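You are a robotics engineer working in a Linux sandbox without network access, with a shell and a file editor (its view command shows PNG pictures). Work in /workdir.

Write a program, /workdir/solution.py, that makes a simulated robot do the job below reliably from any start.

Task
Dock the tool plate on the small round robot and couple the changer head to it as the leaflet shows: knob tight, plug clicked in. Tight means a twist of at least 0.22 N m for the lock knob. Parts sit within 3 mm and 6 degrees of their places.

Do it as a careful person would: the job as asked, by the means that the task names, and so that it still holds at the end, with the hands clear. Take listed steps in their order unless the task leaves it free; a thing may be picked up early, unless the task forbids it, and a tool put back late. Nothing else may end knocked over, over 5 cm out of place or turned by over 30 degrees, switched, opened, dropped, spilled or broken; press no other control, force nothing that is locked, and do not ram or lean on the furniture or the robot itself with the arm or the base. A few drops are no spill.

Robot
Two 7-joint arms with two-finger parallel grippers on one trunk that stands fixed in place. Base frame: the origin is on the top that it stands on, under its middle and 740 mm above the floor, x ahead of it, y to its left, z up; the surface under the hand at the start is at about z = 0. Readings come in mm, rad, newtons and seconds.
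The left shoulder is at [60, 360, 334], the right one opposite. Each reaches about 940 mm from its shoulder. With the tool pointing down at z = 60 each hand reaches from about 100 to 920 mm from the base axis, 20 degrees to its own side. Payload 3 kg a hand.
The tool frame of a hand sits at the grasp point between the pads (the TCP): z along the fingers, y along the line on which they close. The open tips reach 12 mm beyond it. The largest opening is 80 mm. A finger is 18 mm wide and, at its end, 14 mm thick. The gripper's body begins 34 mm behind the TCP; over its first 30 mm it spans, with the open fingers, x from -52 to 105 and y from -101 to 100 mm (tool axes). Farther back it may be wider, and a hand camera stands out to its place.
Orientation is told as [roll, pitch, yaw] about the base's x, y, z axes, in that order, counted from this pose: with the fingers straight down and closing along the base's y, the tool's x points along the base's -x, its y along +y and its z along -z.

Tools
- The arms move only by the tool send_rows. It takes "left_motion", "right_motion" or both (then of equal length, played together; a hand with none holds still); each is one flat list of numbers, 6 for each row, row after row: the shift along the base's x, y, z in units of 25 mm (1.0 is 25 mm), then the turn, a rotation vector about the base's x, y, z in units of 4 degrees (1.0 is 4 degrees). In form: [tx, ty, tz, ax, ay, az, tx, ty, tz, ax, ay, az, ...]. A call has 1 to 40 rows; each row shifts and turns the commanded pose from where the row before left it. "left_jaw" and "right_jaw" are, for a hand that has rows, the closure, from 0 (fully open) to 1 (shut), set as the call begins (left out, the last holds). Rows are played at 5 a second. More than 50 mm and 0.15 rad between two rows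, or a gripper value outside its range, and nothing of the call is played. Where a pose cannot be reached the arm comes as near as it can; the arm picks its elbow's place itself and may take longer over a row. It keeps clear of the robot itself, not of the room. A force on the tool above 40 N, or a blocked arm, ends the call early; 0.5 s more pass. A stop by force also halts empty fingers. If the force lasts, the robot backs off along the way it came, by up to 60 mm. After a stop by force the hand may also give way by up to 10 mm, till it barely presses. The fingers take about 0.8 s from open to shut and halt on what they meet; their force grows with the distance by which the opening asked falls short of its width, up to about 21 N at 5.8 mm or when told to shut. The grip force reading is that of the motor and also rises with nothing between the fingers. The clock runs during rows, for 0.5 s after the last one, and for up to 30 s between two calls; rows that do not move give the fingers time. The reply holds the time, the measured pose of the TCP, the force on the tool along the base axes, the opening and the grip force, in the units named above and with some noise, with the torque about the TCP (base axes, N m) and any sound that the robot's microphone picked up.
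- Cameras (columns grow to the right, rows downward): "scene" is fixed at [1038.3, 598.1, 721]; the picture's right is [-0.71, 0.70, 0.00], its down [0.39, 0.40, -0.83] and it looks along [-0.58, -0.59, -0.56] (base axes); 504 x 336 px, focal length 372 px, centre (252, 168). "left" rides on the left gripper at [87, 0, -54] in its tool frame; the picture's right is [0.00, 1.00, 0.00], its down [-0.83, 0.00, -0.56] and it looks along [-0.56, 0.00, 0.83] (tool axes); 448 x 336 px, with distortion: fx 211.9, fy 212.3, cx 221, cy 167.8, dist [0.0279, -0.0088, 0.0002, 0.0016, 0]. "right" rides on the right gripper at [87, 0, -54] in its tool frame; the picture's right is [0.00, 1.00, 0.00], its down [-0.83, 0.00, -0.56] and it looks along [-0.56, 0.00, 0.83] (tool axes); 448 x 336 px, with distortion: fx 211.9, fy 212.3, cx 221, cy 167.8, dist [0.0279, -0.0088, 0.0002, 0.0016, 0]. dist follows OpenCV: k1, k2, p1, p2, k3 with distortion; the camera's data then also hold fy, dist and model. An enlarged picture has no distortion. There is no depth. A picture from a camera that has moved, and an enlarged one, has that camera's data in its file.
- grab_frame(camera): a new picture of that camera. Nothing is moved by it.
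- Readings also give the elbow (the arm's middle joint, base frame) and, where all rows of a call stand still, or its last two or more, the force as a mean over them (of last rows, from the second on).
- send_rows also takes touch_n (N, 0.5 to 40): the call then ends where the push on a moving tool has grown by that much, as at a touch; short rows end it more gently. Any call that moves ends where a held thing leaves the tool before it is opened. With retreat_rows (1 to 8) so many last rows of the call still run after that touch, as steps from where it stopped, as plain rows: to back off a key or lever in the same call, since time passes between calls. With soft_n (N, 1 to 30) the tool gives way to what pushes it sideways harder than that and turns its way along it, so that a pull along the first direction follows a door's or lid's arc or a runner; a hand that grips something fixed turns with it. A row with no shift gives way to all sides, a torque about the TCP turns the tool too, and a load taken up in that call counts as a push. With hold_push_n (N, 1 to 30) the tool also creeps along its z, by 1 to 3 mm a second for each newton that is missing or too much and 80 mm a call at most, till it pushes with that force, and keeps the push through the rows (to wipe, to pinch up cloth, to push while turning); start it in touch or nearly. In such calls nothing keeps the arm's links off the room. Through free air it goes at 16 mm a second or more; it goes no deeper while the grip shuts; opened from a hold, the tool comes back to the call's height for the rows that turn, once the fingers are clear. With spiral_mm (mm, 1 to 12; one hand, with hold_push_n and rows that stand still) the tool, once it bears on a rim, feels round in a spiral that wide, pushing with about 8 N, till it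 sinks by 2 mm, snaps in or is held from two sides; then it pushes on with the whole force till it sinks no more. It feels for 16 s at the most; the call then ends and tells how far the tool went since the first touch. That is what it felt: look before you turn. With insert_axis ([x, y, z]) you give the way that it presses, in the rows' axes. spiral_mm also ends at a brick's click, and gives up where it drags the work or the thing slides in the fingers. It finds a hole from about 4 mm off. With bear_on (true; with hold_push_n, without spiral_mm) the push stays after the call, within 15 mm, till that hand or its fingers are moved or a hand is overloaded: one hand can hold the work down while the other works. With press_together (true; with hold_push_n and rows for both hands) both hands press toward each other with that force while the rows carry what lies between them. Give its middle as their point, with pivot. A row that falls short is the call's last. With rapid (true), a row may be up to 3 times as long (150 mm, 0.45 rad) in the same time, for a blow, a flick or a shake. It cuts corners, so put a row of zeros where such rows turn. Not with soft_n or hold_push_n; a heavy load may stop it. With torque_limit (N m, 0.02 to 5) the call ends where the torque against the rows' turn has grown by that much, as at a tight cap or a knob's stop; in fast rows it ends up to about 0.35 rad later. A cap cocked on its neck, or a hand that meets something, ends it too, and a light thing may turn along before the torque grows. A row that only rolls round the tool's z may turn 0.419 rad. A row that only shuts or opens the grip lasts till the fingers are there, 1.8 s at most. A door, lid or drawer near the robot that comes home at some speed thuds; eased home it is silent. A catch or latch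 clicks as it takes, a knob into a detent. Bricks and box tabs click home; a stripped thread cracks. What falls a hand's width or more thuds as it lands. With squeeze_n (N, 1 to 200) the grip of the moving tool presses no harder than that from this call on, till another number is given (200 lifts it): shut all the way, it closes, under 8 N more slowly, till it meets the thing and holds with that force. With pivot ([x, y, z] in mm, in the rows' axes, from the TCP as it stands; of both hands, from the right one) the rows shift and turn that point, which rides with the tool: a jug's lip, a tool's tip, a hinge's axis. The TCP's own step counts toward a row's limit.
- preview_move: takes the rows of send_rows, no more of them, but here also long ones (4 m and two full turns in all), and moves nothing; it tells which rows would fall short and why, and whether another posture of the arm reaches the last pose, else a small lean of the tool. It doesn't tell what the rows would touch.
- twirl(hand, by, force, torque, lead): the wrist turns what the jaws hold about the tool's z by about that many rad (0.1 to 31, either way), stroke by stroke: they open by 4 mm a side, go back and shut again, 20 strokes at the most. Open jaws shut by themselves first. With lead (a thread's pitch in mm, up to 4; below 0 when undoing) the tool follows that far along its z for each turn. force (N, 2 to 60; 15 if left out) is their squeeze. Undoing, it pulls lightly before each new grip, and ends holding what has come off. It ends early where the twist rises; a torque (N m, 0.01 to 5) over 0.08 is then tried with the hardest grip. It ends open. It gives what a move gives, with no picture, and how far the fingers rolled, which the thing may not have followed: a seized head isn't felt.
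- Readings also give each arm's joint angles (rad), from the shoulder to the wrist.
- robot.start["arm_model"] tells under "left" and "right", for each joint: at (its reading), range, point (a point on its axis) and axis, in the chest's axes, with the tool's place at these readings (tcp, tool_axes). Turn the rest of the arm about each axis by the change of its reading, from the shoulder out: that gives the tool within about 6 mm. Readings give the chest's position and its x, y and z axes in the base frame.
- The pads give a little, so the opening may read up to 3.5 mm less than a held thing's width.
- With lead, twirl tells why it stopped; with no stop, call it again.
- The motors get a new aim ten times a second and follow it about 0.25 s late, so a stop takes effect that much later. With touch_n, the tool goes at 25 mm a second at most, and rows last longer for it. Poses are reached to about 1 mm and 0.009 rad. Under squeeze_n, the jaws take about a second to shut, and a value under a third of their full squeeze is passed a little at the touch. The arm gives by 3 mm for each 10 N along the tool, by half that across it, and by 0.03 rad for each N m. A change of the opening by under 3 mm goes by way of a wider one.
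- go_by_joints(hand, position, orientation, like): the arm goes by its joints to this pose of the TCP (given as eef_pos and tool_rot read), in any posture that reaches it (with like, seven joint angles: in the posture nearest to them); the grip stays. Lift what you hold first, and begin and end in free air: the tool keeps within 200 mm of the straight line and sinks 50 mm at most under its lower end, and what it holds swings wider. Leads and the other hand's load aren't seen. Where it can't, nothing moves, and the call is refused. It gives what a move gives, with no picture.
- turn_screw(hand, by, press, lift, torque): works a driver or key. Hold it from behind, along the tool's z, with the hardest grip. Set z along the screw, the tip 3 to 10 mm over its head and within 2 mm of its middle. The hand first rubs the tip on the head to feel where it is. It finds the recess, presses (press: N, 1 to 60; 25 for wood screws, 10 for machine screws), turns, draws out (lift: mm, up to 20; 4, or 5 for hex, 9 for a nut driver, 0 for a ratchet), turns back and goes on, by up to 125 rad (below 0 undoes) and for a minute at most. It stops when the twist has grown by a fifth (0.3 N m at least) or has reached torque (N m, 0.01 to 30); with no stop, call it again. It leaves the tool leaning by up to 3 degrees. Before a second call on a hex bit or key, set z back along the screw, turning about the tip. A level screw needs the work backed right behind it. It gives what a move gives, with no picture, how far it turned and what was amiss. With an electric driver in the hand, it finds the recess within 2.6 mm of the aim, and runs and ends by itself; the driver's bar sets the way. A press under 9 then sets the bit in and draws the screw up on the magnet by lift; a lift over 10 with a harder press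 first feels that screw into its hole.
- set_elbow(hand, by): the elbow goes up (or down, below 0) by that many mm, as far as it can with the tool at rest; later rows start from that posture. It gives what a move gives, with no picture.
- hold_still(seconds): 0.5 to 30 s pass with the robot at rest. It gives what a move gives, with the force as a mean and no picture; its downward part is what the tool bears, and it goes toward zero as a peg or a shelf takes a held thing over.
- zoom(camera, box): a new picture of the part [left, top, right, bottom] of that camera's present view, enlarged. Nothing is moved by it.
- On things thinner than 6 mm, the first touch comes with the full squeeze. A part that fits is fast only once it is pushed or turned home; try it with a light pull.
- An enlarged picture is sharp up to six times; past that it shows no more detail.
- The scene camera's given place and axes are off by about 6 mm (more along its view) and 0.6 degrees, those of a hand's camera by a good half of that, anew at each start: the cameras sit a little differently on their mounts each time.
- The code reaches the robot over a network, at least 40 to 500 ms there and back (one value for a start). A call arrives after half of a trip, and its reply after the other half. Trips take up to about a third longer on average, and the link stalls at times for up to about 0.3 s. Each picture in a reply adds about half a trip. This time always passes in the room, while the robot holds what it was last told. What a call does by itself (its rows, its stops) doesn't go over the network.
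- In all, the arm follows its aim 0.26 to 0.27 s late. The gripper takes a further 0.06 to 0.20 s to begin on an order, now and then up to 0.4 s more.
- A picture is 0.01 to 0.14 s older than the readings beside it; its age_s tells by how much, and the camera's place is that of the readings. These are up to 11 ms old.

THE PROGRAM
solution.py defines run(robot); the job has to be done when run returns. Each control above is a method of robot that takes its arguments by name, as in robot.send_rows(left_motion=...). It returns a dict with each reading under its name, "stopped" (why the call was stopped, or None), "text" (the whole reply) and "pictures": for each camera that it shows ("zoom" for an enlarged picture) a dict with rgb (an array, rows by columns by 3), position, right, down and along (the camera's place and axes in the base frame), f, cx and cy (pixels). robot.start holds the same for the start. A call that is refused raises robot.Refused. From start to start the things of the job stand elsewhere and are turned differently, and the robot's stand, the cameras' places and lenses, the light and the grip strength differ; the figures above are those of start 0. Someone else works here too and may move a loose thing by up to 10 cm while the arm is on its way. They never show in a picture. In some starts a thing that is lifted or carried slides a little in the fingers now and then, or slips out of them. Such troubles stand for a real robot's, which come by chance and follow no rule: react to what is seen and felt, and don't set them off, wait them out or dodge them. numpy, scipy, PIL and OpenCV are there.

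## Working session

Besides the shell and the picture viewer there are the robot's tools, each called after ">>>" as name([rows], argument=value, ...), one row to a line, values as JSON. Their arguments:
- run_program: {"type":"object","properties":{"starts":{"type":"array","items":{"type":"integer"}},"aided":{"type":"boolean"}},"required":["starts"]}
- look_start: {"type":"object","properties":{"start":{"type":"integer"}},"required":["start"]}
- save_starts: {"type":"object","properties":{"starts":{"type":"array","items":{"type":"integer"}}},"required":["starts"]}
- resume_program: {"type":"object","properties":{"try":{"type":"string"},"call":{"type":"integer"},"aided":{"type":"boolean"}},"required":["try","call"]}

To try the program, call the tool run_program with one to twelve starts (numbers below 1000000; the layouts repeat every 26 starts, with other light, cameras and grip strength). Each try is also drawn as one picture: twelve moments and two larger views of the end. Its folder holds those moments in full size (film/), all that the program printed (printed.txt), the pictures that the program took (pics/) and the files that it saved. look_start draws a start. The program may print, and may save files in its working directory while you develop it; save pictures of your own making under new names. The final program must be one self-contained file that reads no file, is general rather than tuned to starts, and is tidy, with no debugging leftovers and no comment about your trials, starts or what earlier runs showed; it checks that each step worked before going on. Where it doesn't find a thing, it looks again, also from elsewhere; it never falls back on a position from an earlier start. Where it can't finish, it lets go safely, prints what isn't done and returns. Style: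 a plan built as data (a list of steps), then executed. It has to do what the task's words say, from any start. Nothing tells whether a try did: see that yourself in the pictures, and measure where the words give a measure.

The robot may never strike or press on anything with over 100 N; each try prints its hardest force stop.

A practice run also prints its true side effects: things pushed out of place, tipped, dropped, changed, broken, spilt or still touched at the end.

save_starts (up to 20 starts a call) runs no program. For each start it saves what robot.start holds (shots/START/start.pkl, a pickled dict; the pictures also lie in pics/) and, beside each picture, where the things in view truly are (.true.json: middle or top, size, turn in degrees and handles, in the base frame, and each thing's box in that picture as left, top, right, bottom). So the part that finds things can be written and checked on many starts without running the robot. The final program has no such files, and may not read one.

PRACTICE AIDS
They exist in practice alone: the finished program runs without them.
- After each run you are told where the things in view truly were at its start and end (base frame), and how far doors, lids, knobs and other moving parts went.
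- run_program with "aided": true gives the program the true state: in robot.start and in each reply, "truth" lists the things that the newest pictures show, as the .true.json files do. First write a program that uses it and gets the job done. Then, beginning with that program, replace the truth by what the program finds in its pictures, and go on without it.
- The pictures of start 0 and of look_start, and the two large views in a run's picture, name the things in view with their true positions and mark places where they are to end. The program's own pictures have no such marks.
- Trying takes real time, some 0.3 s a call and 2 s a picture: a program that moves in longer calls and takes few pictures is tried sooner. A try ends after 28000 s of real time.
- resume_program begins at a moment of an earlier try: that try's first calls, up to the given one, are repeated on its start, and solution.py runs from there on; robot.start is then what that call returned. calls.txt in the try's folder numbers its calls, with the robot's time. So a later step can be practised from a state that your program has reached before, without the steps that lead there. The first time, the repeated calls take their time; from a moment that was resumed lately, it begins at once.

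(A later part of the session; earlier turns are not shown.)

```bash
cd /workdir; cat src/3_vision.py
```

```text
# -------------------------------------------------------------------------------------- vision

MOUNT_SLACK = np.array([3, 3, 3, 0.4, 0.4, 0.4])
NEUTRAL = np.array([0.2, -0.16])
HUES = {"blue": (134, 0.4), "green": (-150, 0.2), "gold": (-82, 0.22), "orange": (-49, 0.25), "red": (-5, 0.25),
        "blue ink": (124, 0.12), "orange ink": (-28, 0.14)}
FALLEN_ROLLS = {"plate": (90, -90, 122, -122), "head": (90, -90), "knob": (90, 180)}
LEANS = (-32, -16, 16, 32)


def ramp(values, low, high):
    return np.clip((values - low) / (high - low), 0, 1).astype(np.float32)


def blurred(image, sigma):
    return cv2.GaussianBlur(image, (0, 0), sigma)


class Camera:
    """A camera, with what has been learnt of it: its mount's error, and the table's tint in its pictures."""

    def __init__(self, robot, name):
        picture = robot.start["pictures"][name]
        self.robot, self.name = robot, name
        self.size = np.array(picture["rgb"].shape[1::-1])
        self.focal, self.centre = picture["f"], np.array([picture["cx"], picture["cy"]])
        self.mount, self.bias, self.tint = np.zeros(6), np.zeros(3), np.zeros(2)
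        self.learn_tint(View(picture, self))

    def learn_tint(self, view):
        """The table is the commonest bluish thing in a wide picture."""
        chroma = view.chroma.reshape(-1, 2) + self.tint
        bluish = chroma[chroma[:, 1] - chroma[:, 0] > 0.2]
        if len(bluish) > 0.04 * len(chroma):
            self.tint = np.median(bluish, axis=0)
            for _ in range(4):
                self.tint = np.median(chroma[length(chroma - self.tint) < 0.08], axis=0)

    def take(self, middle=None, zoom=1.0, hand=None):
        """An enlarged picture, which is free of distortion."""
        half = self.size / 2 / np.clip(zoom, 1.02, 5)
        middle = np.clip(self.size / 2 if middle is None else middle, half, self.size - half)
        frame = [int(round(value)) for value in (*(middle - half), *(middle + half))]
        return View(ask(self.robot, "zoom", camera=self.name, box=frame)["pictures"]["zoom"], self, hand)


class View:
    """A picture, its camera, and the hand that the camera rides on."""

    def __init__(self, picture, camera, hand=None):
        self.rgb = np.asarray(picture["rgb"], np.float32)
        self.size = np.array(self.rgb.shape[1::-1])
        self.camera, self.hand, self.maps = camera, hand, {}
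        self.given = np.eye(4)
        axes = np.array([picture["right"], picture["down"], picture["along"]], float).T
        self.given[:3, :3] = Rotation.from_matrix(axes).as_matrix()
        self.given[:3, 3] = picture["position"] + camera.bias
        self.focal = np.array([picture["f"], picture.get("fy", picture["f"])], float)
        self.centre = np.array([picture["cx"], picture["cy"]], float) - 0.5

    def halved(self):
        if "halved" not in self.maps:
            half = self.maps["halved"] = copy.copy(self)
            half.rgb, half.maps = cv2.pyrDown(self.rgb), {}
            half.size, half.focal, half.centre = np.array(half.rgb.shape[1::-1]), self.focal / 2, self.centre / 2
        return self.maps["halved"]

    @property
    def chroma(self):
        """Log ratios of red and blue to green, less the table's."""
        logs = np.log(blurred(self.rgb, 0.7) + 4)
        return logs[..., [0, 2]] - logs[..., [1]] - self.camera.tint

    def colour(self, name):
        """For each pixel, from 0 to 1, how well it fits a colour."""
        if name not in self.maps:
            chroma = self.chroma
            tinge = chroma - NEUTRAL
            if name in HUES:
                hue, least = HUES[name]
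                fit = ramp(length(tinge), least - 0.07, least + 0.05) * ramp(np.abs(wrapped(heading(tinge) - hue)), 26, 14)
            elif name.startswith("not "):
                fit = 1 - self.colour(name[4:])
            elif name == "table":
                fit = ramp(length(chroma), 0.12, 0.06)
            elif name == "print":
                fit = ramp(blurred(self.edge_maps().max(0) * self.colour("white"), 5), 0.2, 0.55)
            elif name in ("steel", "black"):
                fit = ramp(length(chroma - NEUTRAL / 2), 0.32, 0.2)
            else:
                fit = ramp(length(tinge), 0.19, 0.11)
            self.maps[name] = fit
        return self.maps[name]

    def oddness(self, span):
        """How far each pixel stands out, in light or colour, from what lies within some pixels of it."""
        logs = np.log(blurred(self.rgb, 0.8) + 8)
        excess = logs - cv2.medianBlur((logs * 44 + 0.5).astype(np.uint8), 2 * int(span) + 1) / 44
        return np.maximum(ramp(np.abs(excess.mean(2)), 0.05, 0.25), ramp(np.abs(excess[..., 0] - excess[..., 2]), 0.08, 0.17))

    def edge_maps(self):
        """For eight directions, how clearly an edge crosses each pixel or its neighbours."""
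        if "edges" not in self.maps:
            smooth = blurred(self.rgb, 0.7)
            dx, dy = (cv2.Sobel(smooth, cv2.CV_32F, *order) / 8 for order in ((1, 0), (0, 1)))
            xx, yy, xy = (dx * dx).sum(2), (dy * dy).sum(2), (dx * dy).sum(2)
            strength = ramp(np.sqrt(xx + yy) / (smooth.mean(2) + 25), 0.012, 0.05)
            angle = np.arctan2(2 * xy, xx - yy) / 2
            maps = [strength * ramp(np.abs(np.cos(angle - k * np.pi / 8)), 0.75, 0.96) for k in range(8)]
            self.maps["edges"] = np.array([(cv2.dilate(each, None) + blurred(each, 1)) / 2 for each in maps])
        return self.maps["edges"]

    @property
    def pose(self):
        return self.given @ nudge(self.camera.mount)

    @property
    def eye(self):
        return self.pose[:3, 3]

    def project(self, points, camera=None):
        camera = self.pose if camera is None else camera
        local = (points - camera[:3, 3]) @ camera[:3, :3]
        return self.centre + self.focal * local[..., :2] / np.maximum(local[..., 2:], 1e-3)

    def at_height(self, pixels, z):
        """Where the rays through these pixels meet a level."""
        flat = (np.asarray(pixels, float) - self.centre) / self.focal
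        rays = np.concatenate([flat, np.ones_like(flat[..., :1])], -1) @ self.pose[:3, :3].T
        return self.eye + rays * (z - self.eye[2]) / np.minimum(rays[..., 2:], -1e-3)

    def scale(self, point):
        """Pixels for each mm at that point."""
        return self.focal[0] / max((point - self.eye) @ self.pose[:3, 2], 1)

    def shows(self, points, others=()):
        pixels, eye = self.project(points), self.eye
        seen = ((pixels > 2) & (pixels < self.size - 3)).all(1)
        for other in [*others, *([self.hand] if self.hand else [])]:
            seen[seen] = ~other.hides(points[seen], eye)
        return seen


def outline(thing, view, others=()):
    """The edge points that a view should show: in the thing's frame, as pixels, with their normals."""
    edges = thing.shape.edges
    eye = moved(inverse(thing.pose), view.eye)
    sight = unit(eye - edges[:, :3])
    first, second = ((edges[:, i:i + 3] * sight).sum(1) for i in (6, 9))
    bend = (edges[:, 6:9] * edges[:, 9:]).sum(1)
    creased = (np.minimum(first, second) > 0) & ((bend < 0.5) | (bend > 0.99999))
    edges = edges[(first * second < 0) | creased]
    edges = edges[view.shows(moved(thing.pose, edges[:, :3]), [thing, *others])]
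    pixels = view.project(moved(thing.pose, edges[:, :3]))
    along = unit(view.project(moved(thing.pose, edges[:, :3] + 0.05 * edges[:, 3:6])) - pixels)
    return edges[:, :3], pixels, along[:, ::-1] * (1, -1)


def patches(thing, view, others=()):
    """For each of a thing's colours, pixels at which a view should show it. Sides that mirror are left out."""
    faces, colours = thing.shape.faces, thing.shape.colours
    facing = (faces[:, 3:] * unit(moved(inverse(thing.pose), view.eye) - faces[:, :3])).sum(1) > 0.35
    on_gold = any(other.name == "plate" and other.distance(thing.middle) < 10 for other in others)
    mirroring = ("grey", "black", "steel") if on_gold and upright(thing) else ("grey", "black")
    facing &= (faces[:, 5] > 0.7) | np.isin(colours, mirroring, invert=True)
    result = {}
    for colour in sorted(set(colours[facing]) - {""}):
        points = moved(thing.pose, faces[facing & (colours == colour), :3])
        points = points[::len(points) // 50 + 1]
        points = points[view.shows(points, [thing, *others])]
        if len(points) > 3:
            result[colour] = view.project(points)
    return result


def surround(thing, view, others=()):
    """Pixels just outside a thing, where the table should show if the thing stands on it."""
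    hull = cv2.convexHull(view.project(moved(thing.pose, thing.shape.corners)).astype(np.float32))[:, 0]
    hull = np.r_[hull, hull[:1]]
    run = np.r_[0, np.cumsum(length(np.diff(hull, axis=0)))]
    pixels = np.stack([np.interp(np.linspace(0, run[-1], 40, endpoint=False), run, each) for each in hull.T], 1)
    pixels += 5.5 * unit(pixels - pixels.mean(0))
    return pixels[view.shows(view.at_height(pixels, 0), others)]


def colour_score(thing, view, others=()):
    fits = [sample(view.colour(colour), pixels[None]).mean() for colour, pixels in patches(thing, view, others).items()]
    return float(np.mean(fits)) if fits else 0.0


def sample(image, pixels):
    pixels = pixels.astype(np.float32)
    return cv2.remap(image, pixels[..., 0], pixels[..., 1], cv2.INTER_LINEAR, borderMode=cv2.BORDER_REPLICATE)


def nearest_edges(view, pixels, normals, reach):
    """For each pixel: the distance along its normal to the clearest edge nearby, and how clear that is."""
    steps = np.arange(-reach - 2, reach + 2.01, 0.5)
    profile = sample(view.rgb, pixels[:, None] + steps[:, None] * normals[:, None])
    slope = length(gaussian_filter1d(profile, 1.6, axis=1, order=1))[:, 3:-3]
    steps = steps[3:-3]
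    before, here, after = slope[:, :-2], slope[:, 1:-1], slope[:, 2:]
    peaks = np.where((here >= before) & (here > after), here, 0)
    best = (np.sqrt(peaks) * np.exp(-0.7 * (steps[1:-1] / reach) ** 2)).argmax(1)
    before, peak, after = (values[np.arange(len(best)), best] for values in (before, peaks, after))
    fraction = np.clip(0.25 * (before - after) / np.minimum(before - 2 * peak + after, -1e-6), -0.25, 0.25)
    contrast = peak / (profile.mean((1, 2)) + 25)
    return steps[best + 1] + fraction, np.clip((contrast - 0.006) / 0.02, 0, 1)


def refine(thing, views, slack, others=(), axes=None, reaches=(5, 3, 2), mount_slack=np.zeros(6)):
    """Fit a thing's edges to pictures. Its score is the share of edges found where they should be.

    `slack` tells how far it may shift along and turn about `axes` (the base's if left out);
    `mount_slack` does the same for the camera's mount, which is then corrected too.
    """
    frame = np.eye(4) if axes is None else axes.copy()
    frame[:3, 3] = thing.middle
    before, after = frame, inverse(frame) @ thing.pose
    slack = np.r_[slack, mount_slack].astype(float)
    free, values, mount = slack > 0, np.zeros(12), views[0].camera.mount.copy()
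    for reach in reaches:
        current, matches = thing.at(before @ nudge(values[:6]) @ after), []
        for view in views:
            points, pixels, normals = outline(current, view, others)
            if len(points):
                shifts, weights = nearest_edges(view, pixels, normals, reach)
                matches.append((view, points, pixels + shifts[:, None] * normals, normals, weights))
        if sum(len(match[1]) for match in matches) < 12:
            return Thing(thing.name, thing.pose, thing.shape)

        def misses():
            placed, shift = before @ nudge(values[:6]) @ after, values[6:] if free[6:].any() else None
            return np.concatenate([
                ((view.project(moved(placed, points), None if shift is None else view.given @ nudge(mount + shift))
                  - found) * normals).sum(1) for view, points, found, normals, _ in matches])

        def residuals(guess):
            values[free] = guess
            miss = misses() / (reach / 4)
            return np.r_[np.sqrt(weights * np.log1p(miss ** 2)) * np.sign(miss), 2 * guess / slack[free]]

        weights = np.concatenate([match[4] for match in matches])
        values[free] = least_squares(residuals, values[free] + 1e-3, x_scale=slack[free], max_nfev=12,
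                                     diff_step=None).x
        if free[6:].any():
            views[0].camera.mount[:] = mount + values[6:]
    score = float(np.mean(weights * np.exp(-0.5 * misses() ** 2)))
    return Thing(thing.name, before @ nudge(values[:6]) @ after, thing.shape, score)


def slide(thing, view, radius, others=()):
    """Slide a thing over its level, by up to about that radius, to where its edges and colours fit best."""
    while view.scale(thing.middle) * min(thing.shape.radius, 70) > 42:
        view = view.halved()
    points, pixels, normals = outline(thing, view, others)
    colours = patches(thing, view, others)
    if len(pixels) < 12 or not colours:
        return Thing(thing.name, thing.pose, thing.shape)
    anchor = moved(thing.pose, points.mean(0))
    reach = int(np.clip(radius * view.scale(anchor), 2, 24))

    def gathered(maps, layers, at):
        padded = np.pad(maps, ((0, 0), (reach, reach), (reach, reach)))
        windows = sliding_window_view(padded, (2 * reach + 1,) * 2, axis=(1, 2))
        return windows[layers, at[:, 1].round().astype(int), at[:, 0].round().astype(int)].mean(0)

    fit = gathered(view.edge_maps(), (heading(normals) / 22.5).round().astype(int) % 8, pixels)
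    fit = fit * (0.15 + np.mean([gathered(view.colour(name)[None], 0, at) for name, at in colours.items()], axis=0))
    around = surround(thing, view) if abs(thing.skin[:, 2].min()) < 11 else []
    if len(around):
        fit *= 0.2 + 0.8 * gathered(view.colour("table")[None], 0, around)
    best = np.array(np.unravel_index(fit.argmax(), fit.shape))[::-1] - reach
    shift = view.at_height(view.project(anchor) + best, anchor[2]) - anchor
    return Thing(thing.name, pose(shift) @ thing.pose, thing.shape, float(fit.max()))


def judged(thing, view, others=(), slack=None):
    """Fit a thing that stands on a level to a picture, and score it by its edges and colours."""
    symmetric = thing.name in ROUND_PARTS and not on_edge(thing)
    reach = max(2.5, view.scale(thing.middle) * min(thing.shape.radius, 70) / 12)
    thing = refine(thing, [view], slack or [4, 4, 0, 0, 0, 0 if symmetric else 6], others, reaches=(reach, reach / 2 + 1, 2))
    thing.score *= 0.2 + 0.8 * colour_score(thing, view, others)
    around = surround(thing, view, others) if abs(thing.skin[:, 2].min()) < 11 else []
    if len(around):
        thing.score *= ramp(sample(view.colour("table"), around[None]).mean(), -0.1, 0.7)
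    return thing


def fit_in_hand(part, view, tool):
    """Fit a held part to a picture: as it was gripped or, if that fits clearly better, slid down or swung."""
    spin, fits = 0 if part.name in ROUND_PARTS else 1.5, []
    for swing in (0, -8, 8, -16, 16, -25, 25):
        swung = tool @ pose(pitch=swing) @ inverse(tool) @ part.pose
        guesses = best_first(slide(part.at(pose(-sunk * UP) @ swung), view.halved(), 4)
                             for sunk in range(0, 17, 4 if swing else 2))
        for guess in guesses[:1] if swing else [part, *guesses[:4]]:
            slack = [1.5, 0.5, 0.4 if guess is part else 1.5, 0.4, 4 if swing else 1, spin]
            fits.append(refine(guess, [view], slack, axes=tool, reaches=(6, 4, 2)))

    def merit(fit):
        drift = moved(fit.pose @ inverse(part.pose), tool[:3, 3]) - tool[:3, 3]
        doubt = 0.06 * ramp(abs(drift[2]), 0.5, 2) + 0.05 * max(drift[2] - 1, 0)
        doubt += 0.012 * length(drift[:2]) + 0.02 * abs(drift @ tool[:3, 1])
        return fit.score - doubt - 0.005 * angle_between(fit.pose[:3, 2], part.pose[:3, 2])

    return max(fits, key=merit)


def visible_share(thing, view, others=()):
    return view.shows(thing.skin, others).mean()


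def seeds(view, solid, others):
    """Pixels at which a blob of a solid's colour and size stands out, the clearest first."""
    span, coarse = np.sort(np.ptp(solid.corners, axis=0))[1] * view.scale(view.at_height(view.size / 2, 0)), view
    while span > 20:
        span, coarse = span / 2, coarse.halved()
    plain = solid.colour == "steel"
    image = coarse.oddness(2 * span + 2) if plain else coarse.colour(solid.colour)
    blob = blurred(image, 0.3 * span + 0.3) - (1.3 if plain else 0.8) * blurred(image, 1.3 * span + 1)
    peaks = np.argwhere((blob == cv2.dilate(blob, np.ones((int(span) | 1,) * 2))) & (blob > 0.08))
    for pixel in peaks[np.argsort(-blob[tuple(peaks.T)])][:40, ::-1] * view.focal / coarse.focal:
        level = level_under(view, pixel, 6, others)
        spot = view.at_height(pixel, level + 6)
        if length(spot[:2]) < 1300 and view.shows(spot[None], others)[0]:
            yield pixel, level


def rest_poses(name, rolls=(0,), pitches=(0,)):
    """Poses at which a thing touches a level, tipped by these angles and facing every way."""
    turns = []
    for roll, pitch in itertools.product(rolls, pitches):
        sweep = 1 if name in ROUND_PARTS and roll % 180 == 0 else 180 if name == "holder" else 360
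        turns += [pose(yaw=yaw, pitch=pitch, roll=roll) for yaw in range(0, sweep, 12 if roll or pitch else 9)]
    return [pose(-moved(turn, SHAPES[name].corners)[:, 2].min() * UP) @ turn for turn in turns]


def end_for_end(thing):
    return thing.at(pose(thing.middle, 180) @ pose(-thing.middle) @ thing.pose)


def likely_poses(name, view, solid, site, rests):
    """The two rest poses that best explain the blob of a thing's solid."""
    (pixel, level), guesses = site, []
    for rest in rests:
        anchor = moved(rest, solid.corners.mean(0))
        guess = Thing(name, pose(view.at_height(pixel, level + anchor[2]) - anchor) @ rest)
        guesses.append(slide(guess, view, 0.3 * guess.shape.radius + 8))
    return best_first(guess for guess in guesses if guess.score > 0.15)[:2]


def judged_leaning(thing, view, others):
    """As judged, for a thing whose height and tilt are known only roughly."""
    for _ in range(4):
        thing = judged(thing, view, others, [8] * 6)
    return thing


def search(name, view, others=(), may_lie=False):
    """Things of this kind that a picture seems to show. Those that lie or lean have to fit a little better."""
    shape, found = SHAPES[name], []
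    solid = max(shape.solids, key=lambda each: (each.colour in HUES, bool(each.colour), each.hull.volume))
    large_others = [other for other in others if other.shape.radius > 0.6 * shape.radius]
    for site in itertools.islice(seeds(view, solid, large_others), 3 if solid.colour in HUES else 8):
        fits = [judged(guess, view, others) for guess in likely_poses(name, view, solid, site, rest_poses(name))]
        if may_lie:
            guesses = likely_poses(name, view, solid, site, rest_poses(name, FALLEN_ROLLS.get(name, [90])))
            fits += [doubted(judged(guess, view, others), 0.06) for guess in guesses + list(map(end_for_end, guesses))]
        if may_lie and name not in ROUND_PARTS and all(fit.score < 0.65 for fit in fits):
            for rests in (rest_poses(name, rolls=LEANS), rest_poses(name, pitches=LEANS)):
                fits += [doubted(judged_leaning(guess, view, others), 0.12)
                         for guess in likely_poses(name, view, solid, site, rests)]
        for fit in fits:
            clash = any(other.distance(fit.skin).min() < -6 or other.distance(fit.middle) < 3 for other in others)
            if not clash and visible_share(fit, view, others) > 0.55:
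                found.append(fit)
    return found


def refound(thing, view, radius, others, slack=None):
    """As judged, for a thing that may have shifted by up to that radius."""
    return max((judged(guess, view, others, slack) for guess in (thing, slide(thing, view, radius, others))), key=by_score)


def tip_ahead(pin, view):
    """A lying pin, turned end for end if its patch of colour tapers the other way. Its edges are too faint to tell."""
    axis = pin.pose[:3, 2]
    across, along = np.mgrid[-11:11.1:0.5, -25:25.1:0.5][..., None]
    points = pin.middle + along * axis + across * unit(np.cross(axis, view.eye - pin.middle))
    chroma = sample(view.chroma, view.project(points))
    tinge = length(chroma - np.median(chroma[[0, -1]], axis=(0, 1))).astype(np.float32)
    stencil = ramp(-pin.distance(points), -0.4, 1.0)[5:-5, 8:-8]
    ahead, behind = (cv2.matchTemplate(tinge, each, cv2.TM_CCOEFF_NORMED).max() for each in (stencil, stencil[:, ::-1]))
    return pin if ahead > behind else end_for_end(pin)


def level_under(view, pixel, height, others):
    """The height of the surface that bears what is seen at a pixel: the table, or a flat top over it."""
    tops = [(FLAT_TOPS[other.name], other) for other in others if other.name in FLAT_TOPS]
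    return max((top for top, other in tops if other.distance(view.at_height(pixel, top + height) - (height + 2) * UP) < 0),
               default=0.0)


def table_region(view):
    """The outlines, as pixels, of the large table-coloured areas."""
    mask = cv2.morphologyEx((view.colour("table") > 0.5).astype(np.uint8), cv2.MORPH_OPEN, np.ones((5, 5)))
    outlines = cv2.findContours(mask, cv2.RETR_LIST, cv2.CHAIN_APPROX_NONE)[0]
    return [each for each in outlines if cv2.contourArea(each) > 0.015 * mask.size]


def find_drums(view):
    """Where the round robot's body may stand in a wide picture, whichever way it faces."""
    borders = table_region(view)
    if not borders:
        return []
    table = view.at_height(np.vstack(borders)[:, 0], 0)[:, :2]
    low, high = np.maximum(table.min(0), -1100), np.minimum(table.max(0), 1100)
    places = [np.array([x, y, 0]) for x in np.arange(low[0], high[0], 80) for y in np.arange(low[1], high[1], 80)]
    guesses = [Thing("drum", pose(place)) for place in places]
    guesses = best_first(slide(guess, view, 50) for guess in guesses if visible_share(guess, view) > 0.7)
    return [judged(guess, view, slack=[10, 10, 0, 0, 0, 0]) for guess in guesses[:4]]


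def ring_pixels(centre, view):
    """Where a picture shows the middles of the two rings on the round robot that stands near a place."""
    steps = np.arange(-100, 100, 0.5)
    grid = centre + np.dstack([*np.meshgrid(steps, steps), np.full((len(steps),) * 2, 100)])
    radii = np.hypot(*np.mgrid[-40:41, -40:41]) / 2
    band = np.exp(-0.5 * ((radii - 13.5) / 1.5) ** 2)
    stencil = band / band.sum() - (radii < 20) / (radii < 20).sum()
    matches = [cv2.filter2D(sample(view.colour(ring.colour), view.project(grid)), -1, stencil) for ring in RINGS]
    middles = np.array([grid.reshape(-1, 3)[match.argmax()] for match in matches])
    clear = min(match.max() for match in matches) > 0.17 and abs(length(middles[1] - middles[0]) - 76) < 15
    return view.project(middles) if clear else None


def find_rings(centre, view):
    """The round robot, if a picture shows its rings."""
    pixels = ring_pixels(centre, view)
    if pixels is None:
        return None
    blue, orange = view.at_height(pixels, 100)
    return Thing("round robot", pose((blue + orange) / 2 - 100 * UP, heading(orange - blue)))


def tune_camera(rings, views):
    """Correct a hand camera's mount until its pictures of the round robot agree. Returns the round robot."""
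    sightings = [(view, ring_pixels(rings.pose[:3, 3], view)) for view in views]
    sightings = [(view, pixels) for view, pixels in sightings if pixels is not None]
    if len(sightings) < 4:
        raise Trouble("too few pictures show the rings")

    def placed(values):
        return rings.pose @ pose((values[0], values[1], 0), values[2])

    def residuals(values):
        middles = moved(placed(values), [ring.centre for ring in RINGS])
        misses = [view.project(middles, view.given @ nudge(values[3:])) - pixels for view, pixels in sightings]
        return np.r_[np.ravel(misses), 0.5 * values[3:] / MOUNT_SLACK]

    values = least_squares(residuals, np.full(9, 1e-3), loss="soft_l1").x
    views[0].camera.mount[:] = values[3:]
    return refine(rings.at(placed(values)), views, [1, 1, 0, 0, 0, 0.5], reaches=(3, 2), mount_slack=MOUNT_SLACK / 2)


def leaflet_guesses(view):
    """Poses at which the leaflet's foot runs along a straight border of the table's colour."""
    guesses = []
    for border in table_region(view):
        corners = view.at_height(cv2.approxPolyDP(border, 2.0, True)[:, 0], 0)
        for first, second in zip(corners, np.roll(corners, 1, axis=0)):
            if 70 < length(second - first) < 470:
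                for start, end in ((first, second), (second, first)):
                    turn = pose(yaw=heading(end - start))
                    guesses += [pose(start - moved(turn, (-210, -95, 0))) @ turn,
                                pose(end - moved(turn, (210, -95, 0))) @ turn]
    return [Thing("leaflet", guess) for guess in guesses if length(guess[:2, 3]) < 1300]


def leaflet_support(leaflet, view, others):
    """How much of a leaflet's outline a picture shows against the table, with print inside it."""
    board = moved(leaflet.pose, leaflet.shape.faces[::5, :3])
    inside = view.project(board[view.shows(board, [leaflet, *others])])[None]
    _, pixels, normals = outline(leaflet, view, others) if inside.size > 8 else (None, [], None)
    if len(pixels) < 5:
        return 0.0
    outward = 4 * normals * np.sign(((pixels - view.project(board.mean(0))) * normals).sum(1))[:, None]
    table = view.colour("table")
    border = (sample(table, (pixels + outward)[None]) - 2 * sample(table, (pixels - outward)[None])).sum()
    return float(border + (sample(view.colour("print"), inside) - sample(table, inside) - 0.2).sum())


def find_leaflet(views, work, others):
    """The leaflet, which faces the work, if the pictures show it."""
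    guesses = [guess for view in views for guess in leaflet_guesses(view)]
    guesses = [guess for guess in guesses if moved(inverse(guess.pose), work)[1] < 0]
    for _ in range(2):
        for guess in guesses:
            guess.score = sum(leaflet_support(guess, view, others) for view in views)
        guesses = best_first(guesses)[:4]
        best = guesses[0] if guesses and guesses[0].score > 20 else None
        guesses += [refine(guess, views, [15, 15, 0, 0, 0, 4], others, reaches=(8, 4)) for guess in guesses]
    return best
```

```bash
cd /workdir; cat src/5_plan.py
```

```text
# ------------------------------------------------------------------------------------ planning

@dataclass(frozen=True)
class Grip:
    """A way to hold a part: its width there, and how far above its foot the fingertips end.

    A rough grip closes on a lying part at some skew. It serves only to move the part to where there is more room.
    """
    width: float
    tips: float
    any_yaw: bool = True
    cost: float = 0
    rough: bool = False
    skew: float = 0

    @property
    def opening(self):
        return self.width + 20


GRIPS = {
    "blue post": [Grip(20, 16), Grip(10, 38.5, cost=25)],
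    "orange post": [Grip(20, 16), Grip(7, 38.5, cost=25)],
    "plate": [Grip(8, 24), Grip(54, 9.5, any_yaw=False, cost=15)],
    "pin": [Grip(12, 15.5)],
    "head": [Grip(54, 4, any_yaw=False)],
    "knob": [Grip(35, 3)],
    "plug": [Grip(18, 15)],
}
YAWS = np.arange(0, 360, 15)
PITCH_TIERS = ((0,), (15, -15, 25, -25), (5, -5, 10, -10, 30, -30, 36, -36, 43, 50))
TUMBLING_PITCHES = (-25, 50)
FINGER_TIP = np.array([9, 0, 12])
HOVER = 55
TOPPLING_HEIGHT = 35
DETOUR = 90
OVERHANG = 15
LINK_GAP = 20
ARM_GAP = 35


@dataclass(order=True)
class Choice:
    """A hand state for an arm, with what goes with it."""
    cost: float
    arm: Arm = field(compare=False)
    state: np.ndarray = field(compare=False)
    opening: float = field(default=None, compare=False)
    grip: Grip = field(default=None, compare=False)
    direct: bool = field(default=True, compare=False)
    shift: np.ndarray = field(default=None, compare=False)
    slack: np.ndarray = field(default=None, compare=False)


def ranked(costs, arm, states, **details):
    return sorted(Choice(cost, arm, state, **details) for cost, state in zip(costs, states) if np.isfinite(cost))


def raised(states, height):
    return np.asarray(states, float) + [0, 0, height, 0, 0]


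def in_hand(part, tool):
    """The part as it lies in the tool's frame. A round part is spun about its axis to face the fingers."""
    held = inverse(tool) @ part.pose
    if part.name in ROUND_PARTS:
        across = unit(np.cross((0, 1, 0) if abs(held[1, 2]) < 0.98 else UP, held[:3, 2]))
        held[:3, :2] = np.c_[across, np.cross(held[:3, 2], across)]
    return part.at(held)


def gripped(part, tool, grip):
    """As in_hand, once the fingers have drawn the part to their middle and squared it with their pads."""
    held = in_hand(part, tool)
    spot, skew = moved(held.pose, grip.tips * UP), 0 if grip.rough else np.degrees(np.arcsin(held.pose[1, 2]))
    hinge = unit(np.cross((0, 1, 0), held.pose[:3, 2]))
    return held.at(nudge(np.r_[spot * (1, 0, 1), skew * hinge]) @ pose(-spot) @ held.pose)


def lean(held):
    """The angle between a held part's axis and the hand's."""
    return angle_between(held.pose[:3, 2], -UP)


def grips_on(part):
    if upright(part) or part.name not in ROUND_PARTS:
        return [] if on_edge(part) else GRIPS[part.name]
    rough = [Grip(np.ptp(part.shape.corners @ pose(roll=skew)[:3, 1]), part.shape.middle[2], rough=True, skew=skew,
                  cost=DETOUR + 50) for skew in range(-75, 91, 15)]
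    return GRIPS[part.name][:1] + rough


def grasp_states(part, grip, pitches):
    """Hand states from which the fingers close on a part, and nothing else of the hand touches it."""
    axis = part.pose[:3, 2]
    if grip.any_yaw and abs(axis[2]) > 0.95:
        yaws = YAWS
    else:
        yaws = heading(axis if grip.any_yaw else part.pose[:3, 0]) + grip.skew + np.array([0, 180])
    states = np.array([[0, 0, 0, yaw, pitch] for yaw in yaws for pitch in pitches], float)
    turns = tool_poses(states)[:, :3, :3]
    along, down = (np.abs(vector @ turns) @ FINGER_TIP for vector in (axis, UP))
    states[:, :3] = part.middle if grip.rough else moved(part.pose, (grip.tips + along)[:, None] * UP)
    states[:, 2] = np.maximum(states[:, 2], part.skin[:, 2].min() + down + 2)
    usable = hand_shape(round(grip.opening)).distance((part.skin - states[:, None, :3]) @ turns).min(1) > 2
    if grip.rough:
        aside = direction(yaws[0]) * min(np.ptp(part.skin @ direction(yaws[0])) / 2 - 4, 11)
        return np.vstack([states[usable] + np.r_[side * aside, 0, 0] for side in (0, 1, -1)])
    if axis[2] < -0.95:
        return states[usable & np.isin(states[:, 4], TUMBLING_PITCHES)]
    return states[usable & (-turns[:, :, 2] @ axis > -0.02)]


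def set_down_rolls(part):
    """By how much a part may be tipped when it is set down, the best first. The knob rights itself from a tilt."""
    if upright(part) or part.name not in ROUND_PARTS:
        return [0]
    return [0, 20, 35, 50, 90, 110, 180] if part.name == "knob" else [0, 90]


class World:
    """What stands where, and which hand states and paths keep clear of it."""

    def __init__(self, arms):
        self.arms, self.things, self.failures = arms, {}, []
        self.fixtures = [Thing("mast", pose())] + [Thing("arm base", pose(arm.shoulder * (1, 1, 0))) for arm in arms]
        self.table = self.known_free = np.zeros((0, 2))
        self.note_free(np.vstack([arm.silhouette() for arm in arms] + [thing.skin for thing in self.fixtures]))

    def others(self, *skip):
        return [thing for key, thing in self.things.items() if key not in skip] + self.fixtures

    def skins(self, *skip):
        return np.vstack([thing.skin for thing in self.others(*skip)])

    def note_free(self, points):
        """No wall stands between points that lie inside the room."""
        self.known_free = hull_of(self.known_free, points[:, :2])

    def beyond(self, points, *areas):
        """How far points lie outside the outline of some areas."""
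        sides = ConvexHull(np.vstack(areas)).equations
        return (points[..., :2] @ sides[:, :2].T + sides[:, 2]).max(-1)

    def overhang(self, balls):
        """How far postures reach past the table's edge, where a wall may stand."""
        return np.maximum((self.beyond(balls, self.table, self.known_free) + BALL_RADII).max(1), 0)

    @staticmethod
    def link_gaps(arm, balls, points):
        """For each posture, how far the forearm stays from points other than those of its own base."""
        foreign = KDTree(points[length(points[:, :2] - arm.shoulder[:2]) > 190], balanced_tree=False)
        return (foreign.query(balls[:, FOREARM], distance_upper_bound=130)[0] - BALL_RADII[FOREARM]).min(1)

    def rate(self, arm, states, opening, skip=(), held=None, margin=2.5, most_overhang=np.inf):
        """A cost for each hand state: infinite if out of reach or closer to something than the margin."""
        joints, reached = arm.solve(states)
        slack = np.minimum(joints - arm.limits[:, 0], arm.limits[:, 1] - joints) - [0, 0, 0, 0.04, 0, 0, 0.06]
        slack = np.c_[slack, joints[:, 3] - 0.5]
        balls, tools, hand = arm.balls(joints), tool_poses(states), hand_shape(round(opening))
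        overhang = self.overhang(balls)
        other_shoulder = (length(balls - arm.shoulder * (1, -1, 1)) - BALL_RADII).min(1)
        cost = 30 * np.maximum(0.35 - slack, 0).sum(1) + 0.4 * overhang + 0.004 * np.maximum(190 - other_shoulder, 0) ** 2
        cost[~reached | (slack.min(1) < 0.03) | (overhang > most_overhang)] = np.inf
        points = self.skins(*skip)
        link_gaps, margins = self.link_gaps(arm, balls, points), np.broadcast_to(margin, len(states))
        for i in np.flatnonzero(np.isfinite(cost)):
            back, tool = inverse(tools[i]), tools[i]
            near = moved(back, points[length(points - moved(tool, (0, 0, -60))) < 175])
            gap = min(hand.distance(near).min(initial=50), link_gaps[i],
                      (hand.distance(moved(back, balls[i, UPPER_ARM])) - BALL_RADII[UPPER_ARM]).min())
            if held is not None:
                gap = min(gap, held.distance(near).min(initial=50), moved(tool, held.skin)[:, 2].min())
            floor = moved(tool, hand.corners)[:, 2].min()
            cost[i] += np.inf if gap < margins[i] or floor < 1.2 else 0.03 * max(25 - gap, 0) ** 2
        return cost

    def rate_descent(self, arm, states, opening, skip=(), margin=2.5):
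        """As rate, for states that are entered from straight above. Those like one that failed cost more."""
        cost = self.rate(arm, states, opening, skip, margin=margin)
        usable = np.isfinite(cost)
        if usable.any():
            cost[usable] += 0.5 * self.rate(arm, raised(states[usable], HOVER), opening, skip)
        for failure in self.failures:
            alike = (np.abs(states - failure.state) < (20, 20, 20, 35, 8)).all(1)
            cost += 50 * alike * (failure.arm is arm)
        return cost

    def effort(self, arm, states, active):
        """A small cost for the way to these states, for waking the other arm, and for crowding it."""
        change, crossing = states - arm.state, np.maximum(-np.sign(arm.shoulder[1]) * states[:, 1], 0)
        return 0.004 * length(change[:, :3]) + 0.012 * np.abs(change[:, 3]) + 8 * (arm is not active) + 0.07 * crossing

    def hidden_share(self, points, state, skip=()):
        """The share of some points that other things hide from the camera."""
        eye = (tool_poses(state)[0] @ CAMERA_IN_TOOL)[:3, 3]
        return np.any([thing.hides(points, eye) for thing in self.others(*skip)], axis=0).mean()

    def placings(self, arm, key, held, grip, seat, margin=2.5):
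        """Ways to put a held part at a pose, the cheapest first."""
        tools = [seat @ pose(yaw=yaw) @ inverse(held.pose) for yaw in (YAWS if held.name in ROUND_PARTS else [0])]
        states = [state_of(tool) for tool in tools if abs(tool[2, 1]) < 0.15 and tool[2, 2] < -0.3]
        if not states:
            return []
        states = arm.unwound(states)
        off_centre = np.abs(states[:, 3] - arm.azimuth(states) - arm.roll_sign * np.degrees(arm.limits[6].mean()))
        return ranked(self.rate_descent(arm, states, grip.width + 12, [key], margin) + 0.015 * off_centre, arm, states)

    def grasps(self, key, seat, active, most_lean=90):
        """Ways to grip a part, counting what it then costs to seat it or to set it down in between."""
        part, choices, endings = self.things[key], [], {}
        spots = part.skin[::len(part.skin) // 20 + 1]
        for pitches in PITCH_TIERS:
            for grip, arm in itertools.product(grips_on(part), self.arms):
                states = arm.unwound(grasp_states(part, grip, pitches))
                if not len(states) or (choices and min(choices).cost < grip.cost + 15):
                    continue
                cost = self.rate_descent(arm, states, grip.opening, [key]) + grip.cost
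                cost += self.effort(arm, states, active) + 0.45 * np.abs(states[:, 4]) * upright(part)
                if grip.rough:
                    cost += 0.5 * length(states[:, :2] - part.middle[:2])
                    choices += ranked(cost, arm, states, opening=grip.opening, grip=grip, direct=False)[:3]
                    continue
                for choice in ranked(cost, arm, states, opening=grip.opening, grip=grip)[:12]:
                    held = gripped(part, tool_poses(choice.state)[0], grip)
                    kind = (arm.side, grip, *(held.pose[:3, :3].round(1).ravel() + 0.0))
                    if kind not in endings:
                        placings = self.placings(arm, key, held, grip, seat) if lean(held) < most_lean else []
                        endings[kind] = placings[0].cost if placings else np.inf
                    choice.direct = endings[kind] < DETOUR
                    choice.cost += 0.1 * lean(held) + min(endings[kind], DETOUR)
                    choice.cost += sum(20 * self.hidden_share(spots, raised(choice.state, z), [key]) for z in (0, HOVER))
                    choices.append(choice)
            if choices and min(choices).cost < 30:
                break
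        return sorted(choices)

    def free_places(self, arm, key):
        """Poses on the open table at which an arm could set a part down: standing before lying, the roomiest first."""
        part, centre = self.things[key], self.things["round robot"].pose[:3, 3]
        places = np.array([centre * (1, 1, 0) + radius * direction(yaw) for radius in (230, 290, 350) for yaw in YAWS])
        places = places[length(places - arm.shoulder * (1, 1, 0)) < 820]
        room = np.minimum(KDTree(self.skins(key)[:, :2]).query(places[:, :2])[0], -self.beyond(places, self.table))
        awkward = np.min([np.abs(length(places - each.shoulder * (1, 1, 0)) - 520) for each in self.arms], axis=0)
        order = np.argsort(0.05 * length(places - part.pose[:3, 3]) + 0.1 * awkward - np.minimum(room, 130))
        places = [places[i] for i in order if room[i] > part.shape.radius + 25][:8]
        return [pose(place) @ rest for roll in set_down_rolls(part) for place in places
                for rest in rest_poses(part.name, [roll])[::5 if roll else 10]]

    def with_thing(self, key, thing):
        """A copy of the world in which one thing stands elsewhere."""
        world = copy.copy(self)
        world.things = {**self.things, key: thing}
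        return world

    def slides(self, key, seat, active):
        """For each way to slide a part: its direction, and the distances after which it can be gripped, with costs."""
        part, points = self.things[key], self.skins(key)
        for forward in (direction(heading(part.pose[:3, 0]) + turn) for turn in (90, -90, 180)):
            ends = []
            for distance in (35, 55, 80, 110, 140):
                there = part.at(pose(distance * forward) @ part.pose)
                if there.distance(points).min() < min(12, part.distance(points).min() - 2) or not self.bears(there):
                    break
                grasps = self.with_thing(key, there).grasps(key, seat, active)
                ends += [(grasp.cost + 0.1 * distance, distance) for grasp in grasps[:1]]
            yield forward, sorted(ends)[:3]

    def topples(self, key):
        """As slides, for the one way to tip a part that is on edge back onto its foot, if there is room for that."""
        part = self.things[key]
        forward, foot = direction(heading(-part.pose[:3, 2])), part.skin[:, 2].min()
        runs = (part.skin - part.middle) @ forward
        place = part.middle + (runs.max() + part.shape.size[1] / 2) * forward
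        there = part.at(pose((*place[:2], foot), heading(part.pose[:3, 0])))
        if there.distance(self.skins(key)).min() > 0 and self.bears(there):
            yield forward, [(0, np.ptp(runs[part.skin[:, 2] > foot + TOPPLING_HEIGHT]) + 18)]

    def pushes(self, key, seat, active):
        """Ways to push a flat part till it can be gripped. One on edge is pushed high up, either side of its stud."""
        part, choices = self.things[key], []
        height, opening = (TOPPLING_HEIGHT, 30) if on_edge(part) else (3, 0.1)
        level = part.skin[:, 2].min() + height
        for forward, ends in self.topples(key) if on_edge(part) else self.slides(key, seat, active):
            behind = part.middle + ((part.skin[part.skin[:, 2] > level] - part.middle) @ forward).min() * forward
            for arm, gap in itertools.product(self.arms if ends else (), (17, 23, 30)):
                states = arm.unwound([[*(behind - gap * forward), heading(forward) + yaw, pitch]
                                      for yaw in (0, 90, 180, 270) for pitch in range(-28, 50, 7)])
                states[:, 2] = level + np.abs(tool_poses(states)[:, 2, :3]) @ FINGER_TIP
                cost = self.rate_descent(arm, states, opening) + self.effort(arm, states, active) + 0.2 * np.abs(states[:, 4])
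                states, cost = states[np.isfinite(cost)], cost[np.isfinite(cost)]
                for end_cost, distance in ends if len(states) else ():
                    shift = (distance + gap - 14) * forward
                    way_cost = np.max([self.rate_descent(arm, states + np.r_[share * shift, 0, 0], opening, [key])
                                       for share in (0.33, 0.67, 1)], axis=0)
                    choices += ranked(cost + way_cost + end_cost, arm, states, opening=opening, shift=shift,
                                      slack=(gap - 12) * forward)
        return sorted(choices)

    def bears(self, thing):
        """Whether a thing is well inside the edge of the table, or of the round robot if it is up there."""
        if thing.skin[:, 2].min() > 50:
            return length((thing.skin - self.things["round robot"].middle)[:, :2]).max() < 105
        return self.beyond(thing.skin, self.table).max() < -30

    def viewpoints(self, arms, active, target, distance, skip=(), yaws=YAWS[::2], pitches=(0, -15, 20)):
        """Hand states from which the camera sees a point unhindered, above and beside the fingers."""
        choices, spots = [], target + circle(25, 8, 6)
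        for arm in arms:
            states = np.array([[0, 0, 0, yaw, pitch] for yaw in yaws for pitch in pitches], float)
            cameras = tool_poses(states) @ CAMERA_IN_TOOL
            states[:, :3] = target - distance * cameras[:, :3, :3] @ unit(np.array([0, -0.25, 1])) - cameras[:, :3, 3]
            states = arm.unwound(states)
            cost = self.rate(arm, states, 80, margin=20, most_overhang=OVERHANG)
            for choice in ranked(cost + self.effort(arm, states, active) + 0.15 * np.abs(states[:, 4]), arm, states):
                choice.cost += 60 * self.hidden_share(spots, choice.state, skip)
                choices.append(choice)
        return sorted(choices)

    def routes(self, arm, goal, opening, skip=(), held=None):
        """Clear paths to a state, one state for each row. Tight or winding ones only if there are no others."""
        start, goal, found = arm.commanded, np.array(goal, float), []
        most_overhang = self.overhang(arm.postures([start, goal])).max() + OVERHANG

        def costs(states, margin=9):
            from_ends = np.minimum(length(states[:, :2] - start[:2]), length(states[:, :2] - goal[:2]))
            return self.rate(arm, states, opening, skip, held, np.minimum(1 + from_ends / 3, margin), most_overhang)

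        for paths, margin in ((self.plain_paths(arm, start, goal), 22), (self.plain_paths(arm, start, goal), 9),
                              (self.winding_paths(start, goal, costs), 9)):
            for path in paths:
                states = spaced(path, 35 if held or margin < 22 else 45)[1:]
                cost = costs(states, margin)
                if np.isfinite(cost).all():
                    found.append((cost.max() + 0.3 * len(states), states))
                    if cost.max() < max(cost[0], cost[-1]) + 4 or len(found) > 5:
                        break
            if found:
                break
        return [states for _, states in sorted(found, key=lambda pair: pair[0])]

    def plain_paths(self, arm, start, goal):
        """Straight there, or up, across and down."""
        yield [start, goal]
        for height, eased in itertools.product((max(start[2], goal[2]), 170, 240, 320, 410), (False, True)):
            if height >= max(start[2], goal[2]) - (60 if height > 400 else 0):
                ends = [self.eased(arm, state) if eased else state.copy() for state in (start, goal)]
                ends[0][2] = ends[1][2] = height
                yield [start, *ends, goal]
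                yield [start, *self.arc(arm, *ends), goal]

    @staticmethod
    def winding_paths(start, goal, costs):
        """The shortest clear path through a web of states picked at random, if there is one."""
        chance = np.random.default_rng(0)
        scatter = chance.normal(size=(900, 5)) * chance.uniform(0.2, 1.5, (900, 1)) * (90, 90, 130, 40, 15)
        scatter[:, 2] = np.abs(scatter[:, 2])
        nodes = np.vstack([start, goal, start + chance.uniform(-0.4, 1.4, (900, 1)).clip(0, 1) * (goal - start) + scatter])
        cost = np.r_[0, 0, costs(nodes[2:])]
        nodes, cost = nodes[np.isfinite(cost)], cost[np.isfinite(cost)]
        links = length((nodes[:, None] - nodes) / (35, 35, 35, 12, 7)) ** 1.3 * (20 + cost[:, None] + cost)
        for _ in range(40):
            before, chain = dijkstra(links, indices=1, return_predecessors=True)[1], [0]
            while before[chain[-1]] >= 0:
                chain.append(before[chain[-1]])
            if chain[-1] != 1:
                return
            legs = [spaced(nodes[[a, b]], 35)[1:] for a, b in zip(chain, chain[1:])]
            blocked = np.repeat(np.arange(len(legs)), [len(leg) for leg in legs])[np.isinf(costs(np.vstack(legs)))]
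            if not len(blocked):
                yield nodes[chain]
                return
            for leg in blocked:
                links[chain[leg], chain[leg + 1]] = links[chain[leg + 1], chain[leg]] = 0

    def other(self, arm):
        return self.arms[arm is self.arms[0]]

    def rows_on_course(self, arm, states):
        """How many rows of a path the arm can play before its elbow strays far, or toward something."""
        planned, actual, points = arm.solve(states)[0], arm.track(states), self.skins()

        def clearances(joints):
            balls = arm.balls(joints)
            return np.c_[self.link_gaps(arm, balls, points), self.gap_between(balls, self.other(arm).posture),
                         OVERHANG + LINK_GAP - self.overhang(balls)]

        astray = (clearances(actual) < np.minimum(clearances(planned) - 3, LINK_GAP)).any(1)
        return np.r_[astray | (np.abs(actual - planned)[:, 2] > 0.6), True].argmax()

    @staticmethod
    def eased(arm, state):
        """A state in the same direction from the shoulder, at a comfortable reach."""
        reach = np.clip(length(state[:2] - arm.shoulder[:2]), 390, 660)
        return np.r_[(arm.shoulder + reach * direction(arm.azimuth(state)))[:2], state[2:4], 0]

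    @staticmethod
    def arc(arm, start, end):
        """States from one to another, swinging round the shoulder."""
        polar = [np.r_[length(state[:2] - arm.shoulder[:2]), arm.azimuth(state), state[2:]] for state in (start, end)]
        return [np.r_[(arm.shoulder + each[0] * direction(each[1]))[:2], each[2:]] for each in np.linspace(*polar, 5)]

    @staticmethod
    def gap_between(first_balls, second_balls):
        """For each posture of the first arm, its least distance from any posture of the second."""
        others, radii = second_balls.reshape(-1, 3), np.tile(BALL_RADII, len(second_balls))
        return np.array([((cdist(balls, others) - radii).min(1) - BALL_RADII).min() for balls in first_balls])

    def parkings(self, arm, needed, wanted, least_gap):
        """States in which an idle arm leaves room for postures that the other one needs, and may want later."""
        states = np.array([[*(arm.shoulder + reach * direction(azimuth))[:2], z, azimuth + twist, 0]
                           for reach in (290, 380, 480, 580) for azimuth in range(-90, 91, 10) for z in (330, 470)
                           for twist in (0, 90, -90)])
        balls = arm.postures(states)
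        gap = self.gap_between(balls, needed)
        states, balls, gap = (values[gap > least_gap] for values in (states, balls, gap))
        if not len(states):
            return []
        cost = self.rate(arm, states, arm.opening, margin=25, most_overhang=OVERHANG) + self.effort(arm, states, arm)
        cost += 0.15 * np.maximum(130 - gap, 0) + 0.5 * np.maximum(40 - gap, 0)
        cost += 0.15 * np.maximum(130 - self.gap_between(balls, wanted), 0)
        return ranked(cost, arm, states)
```

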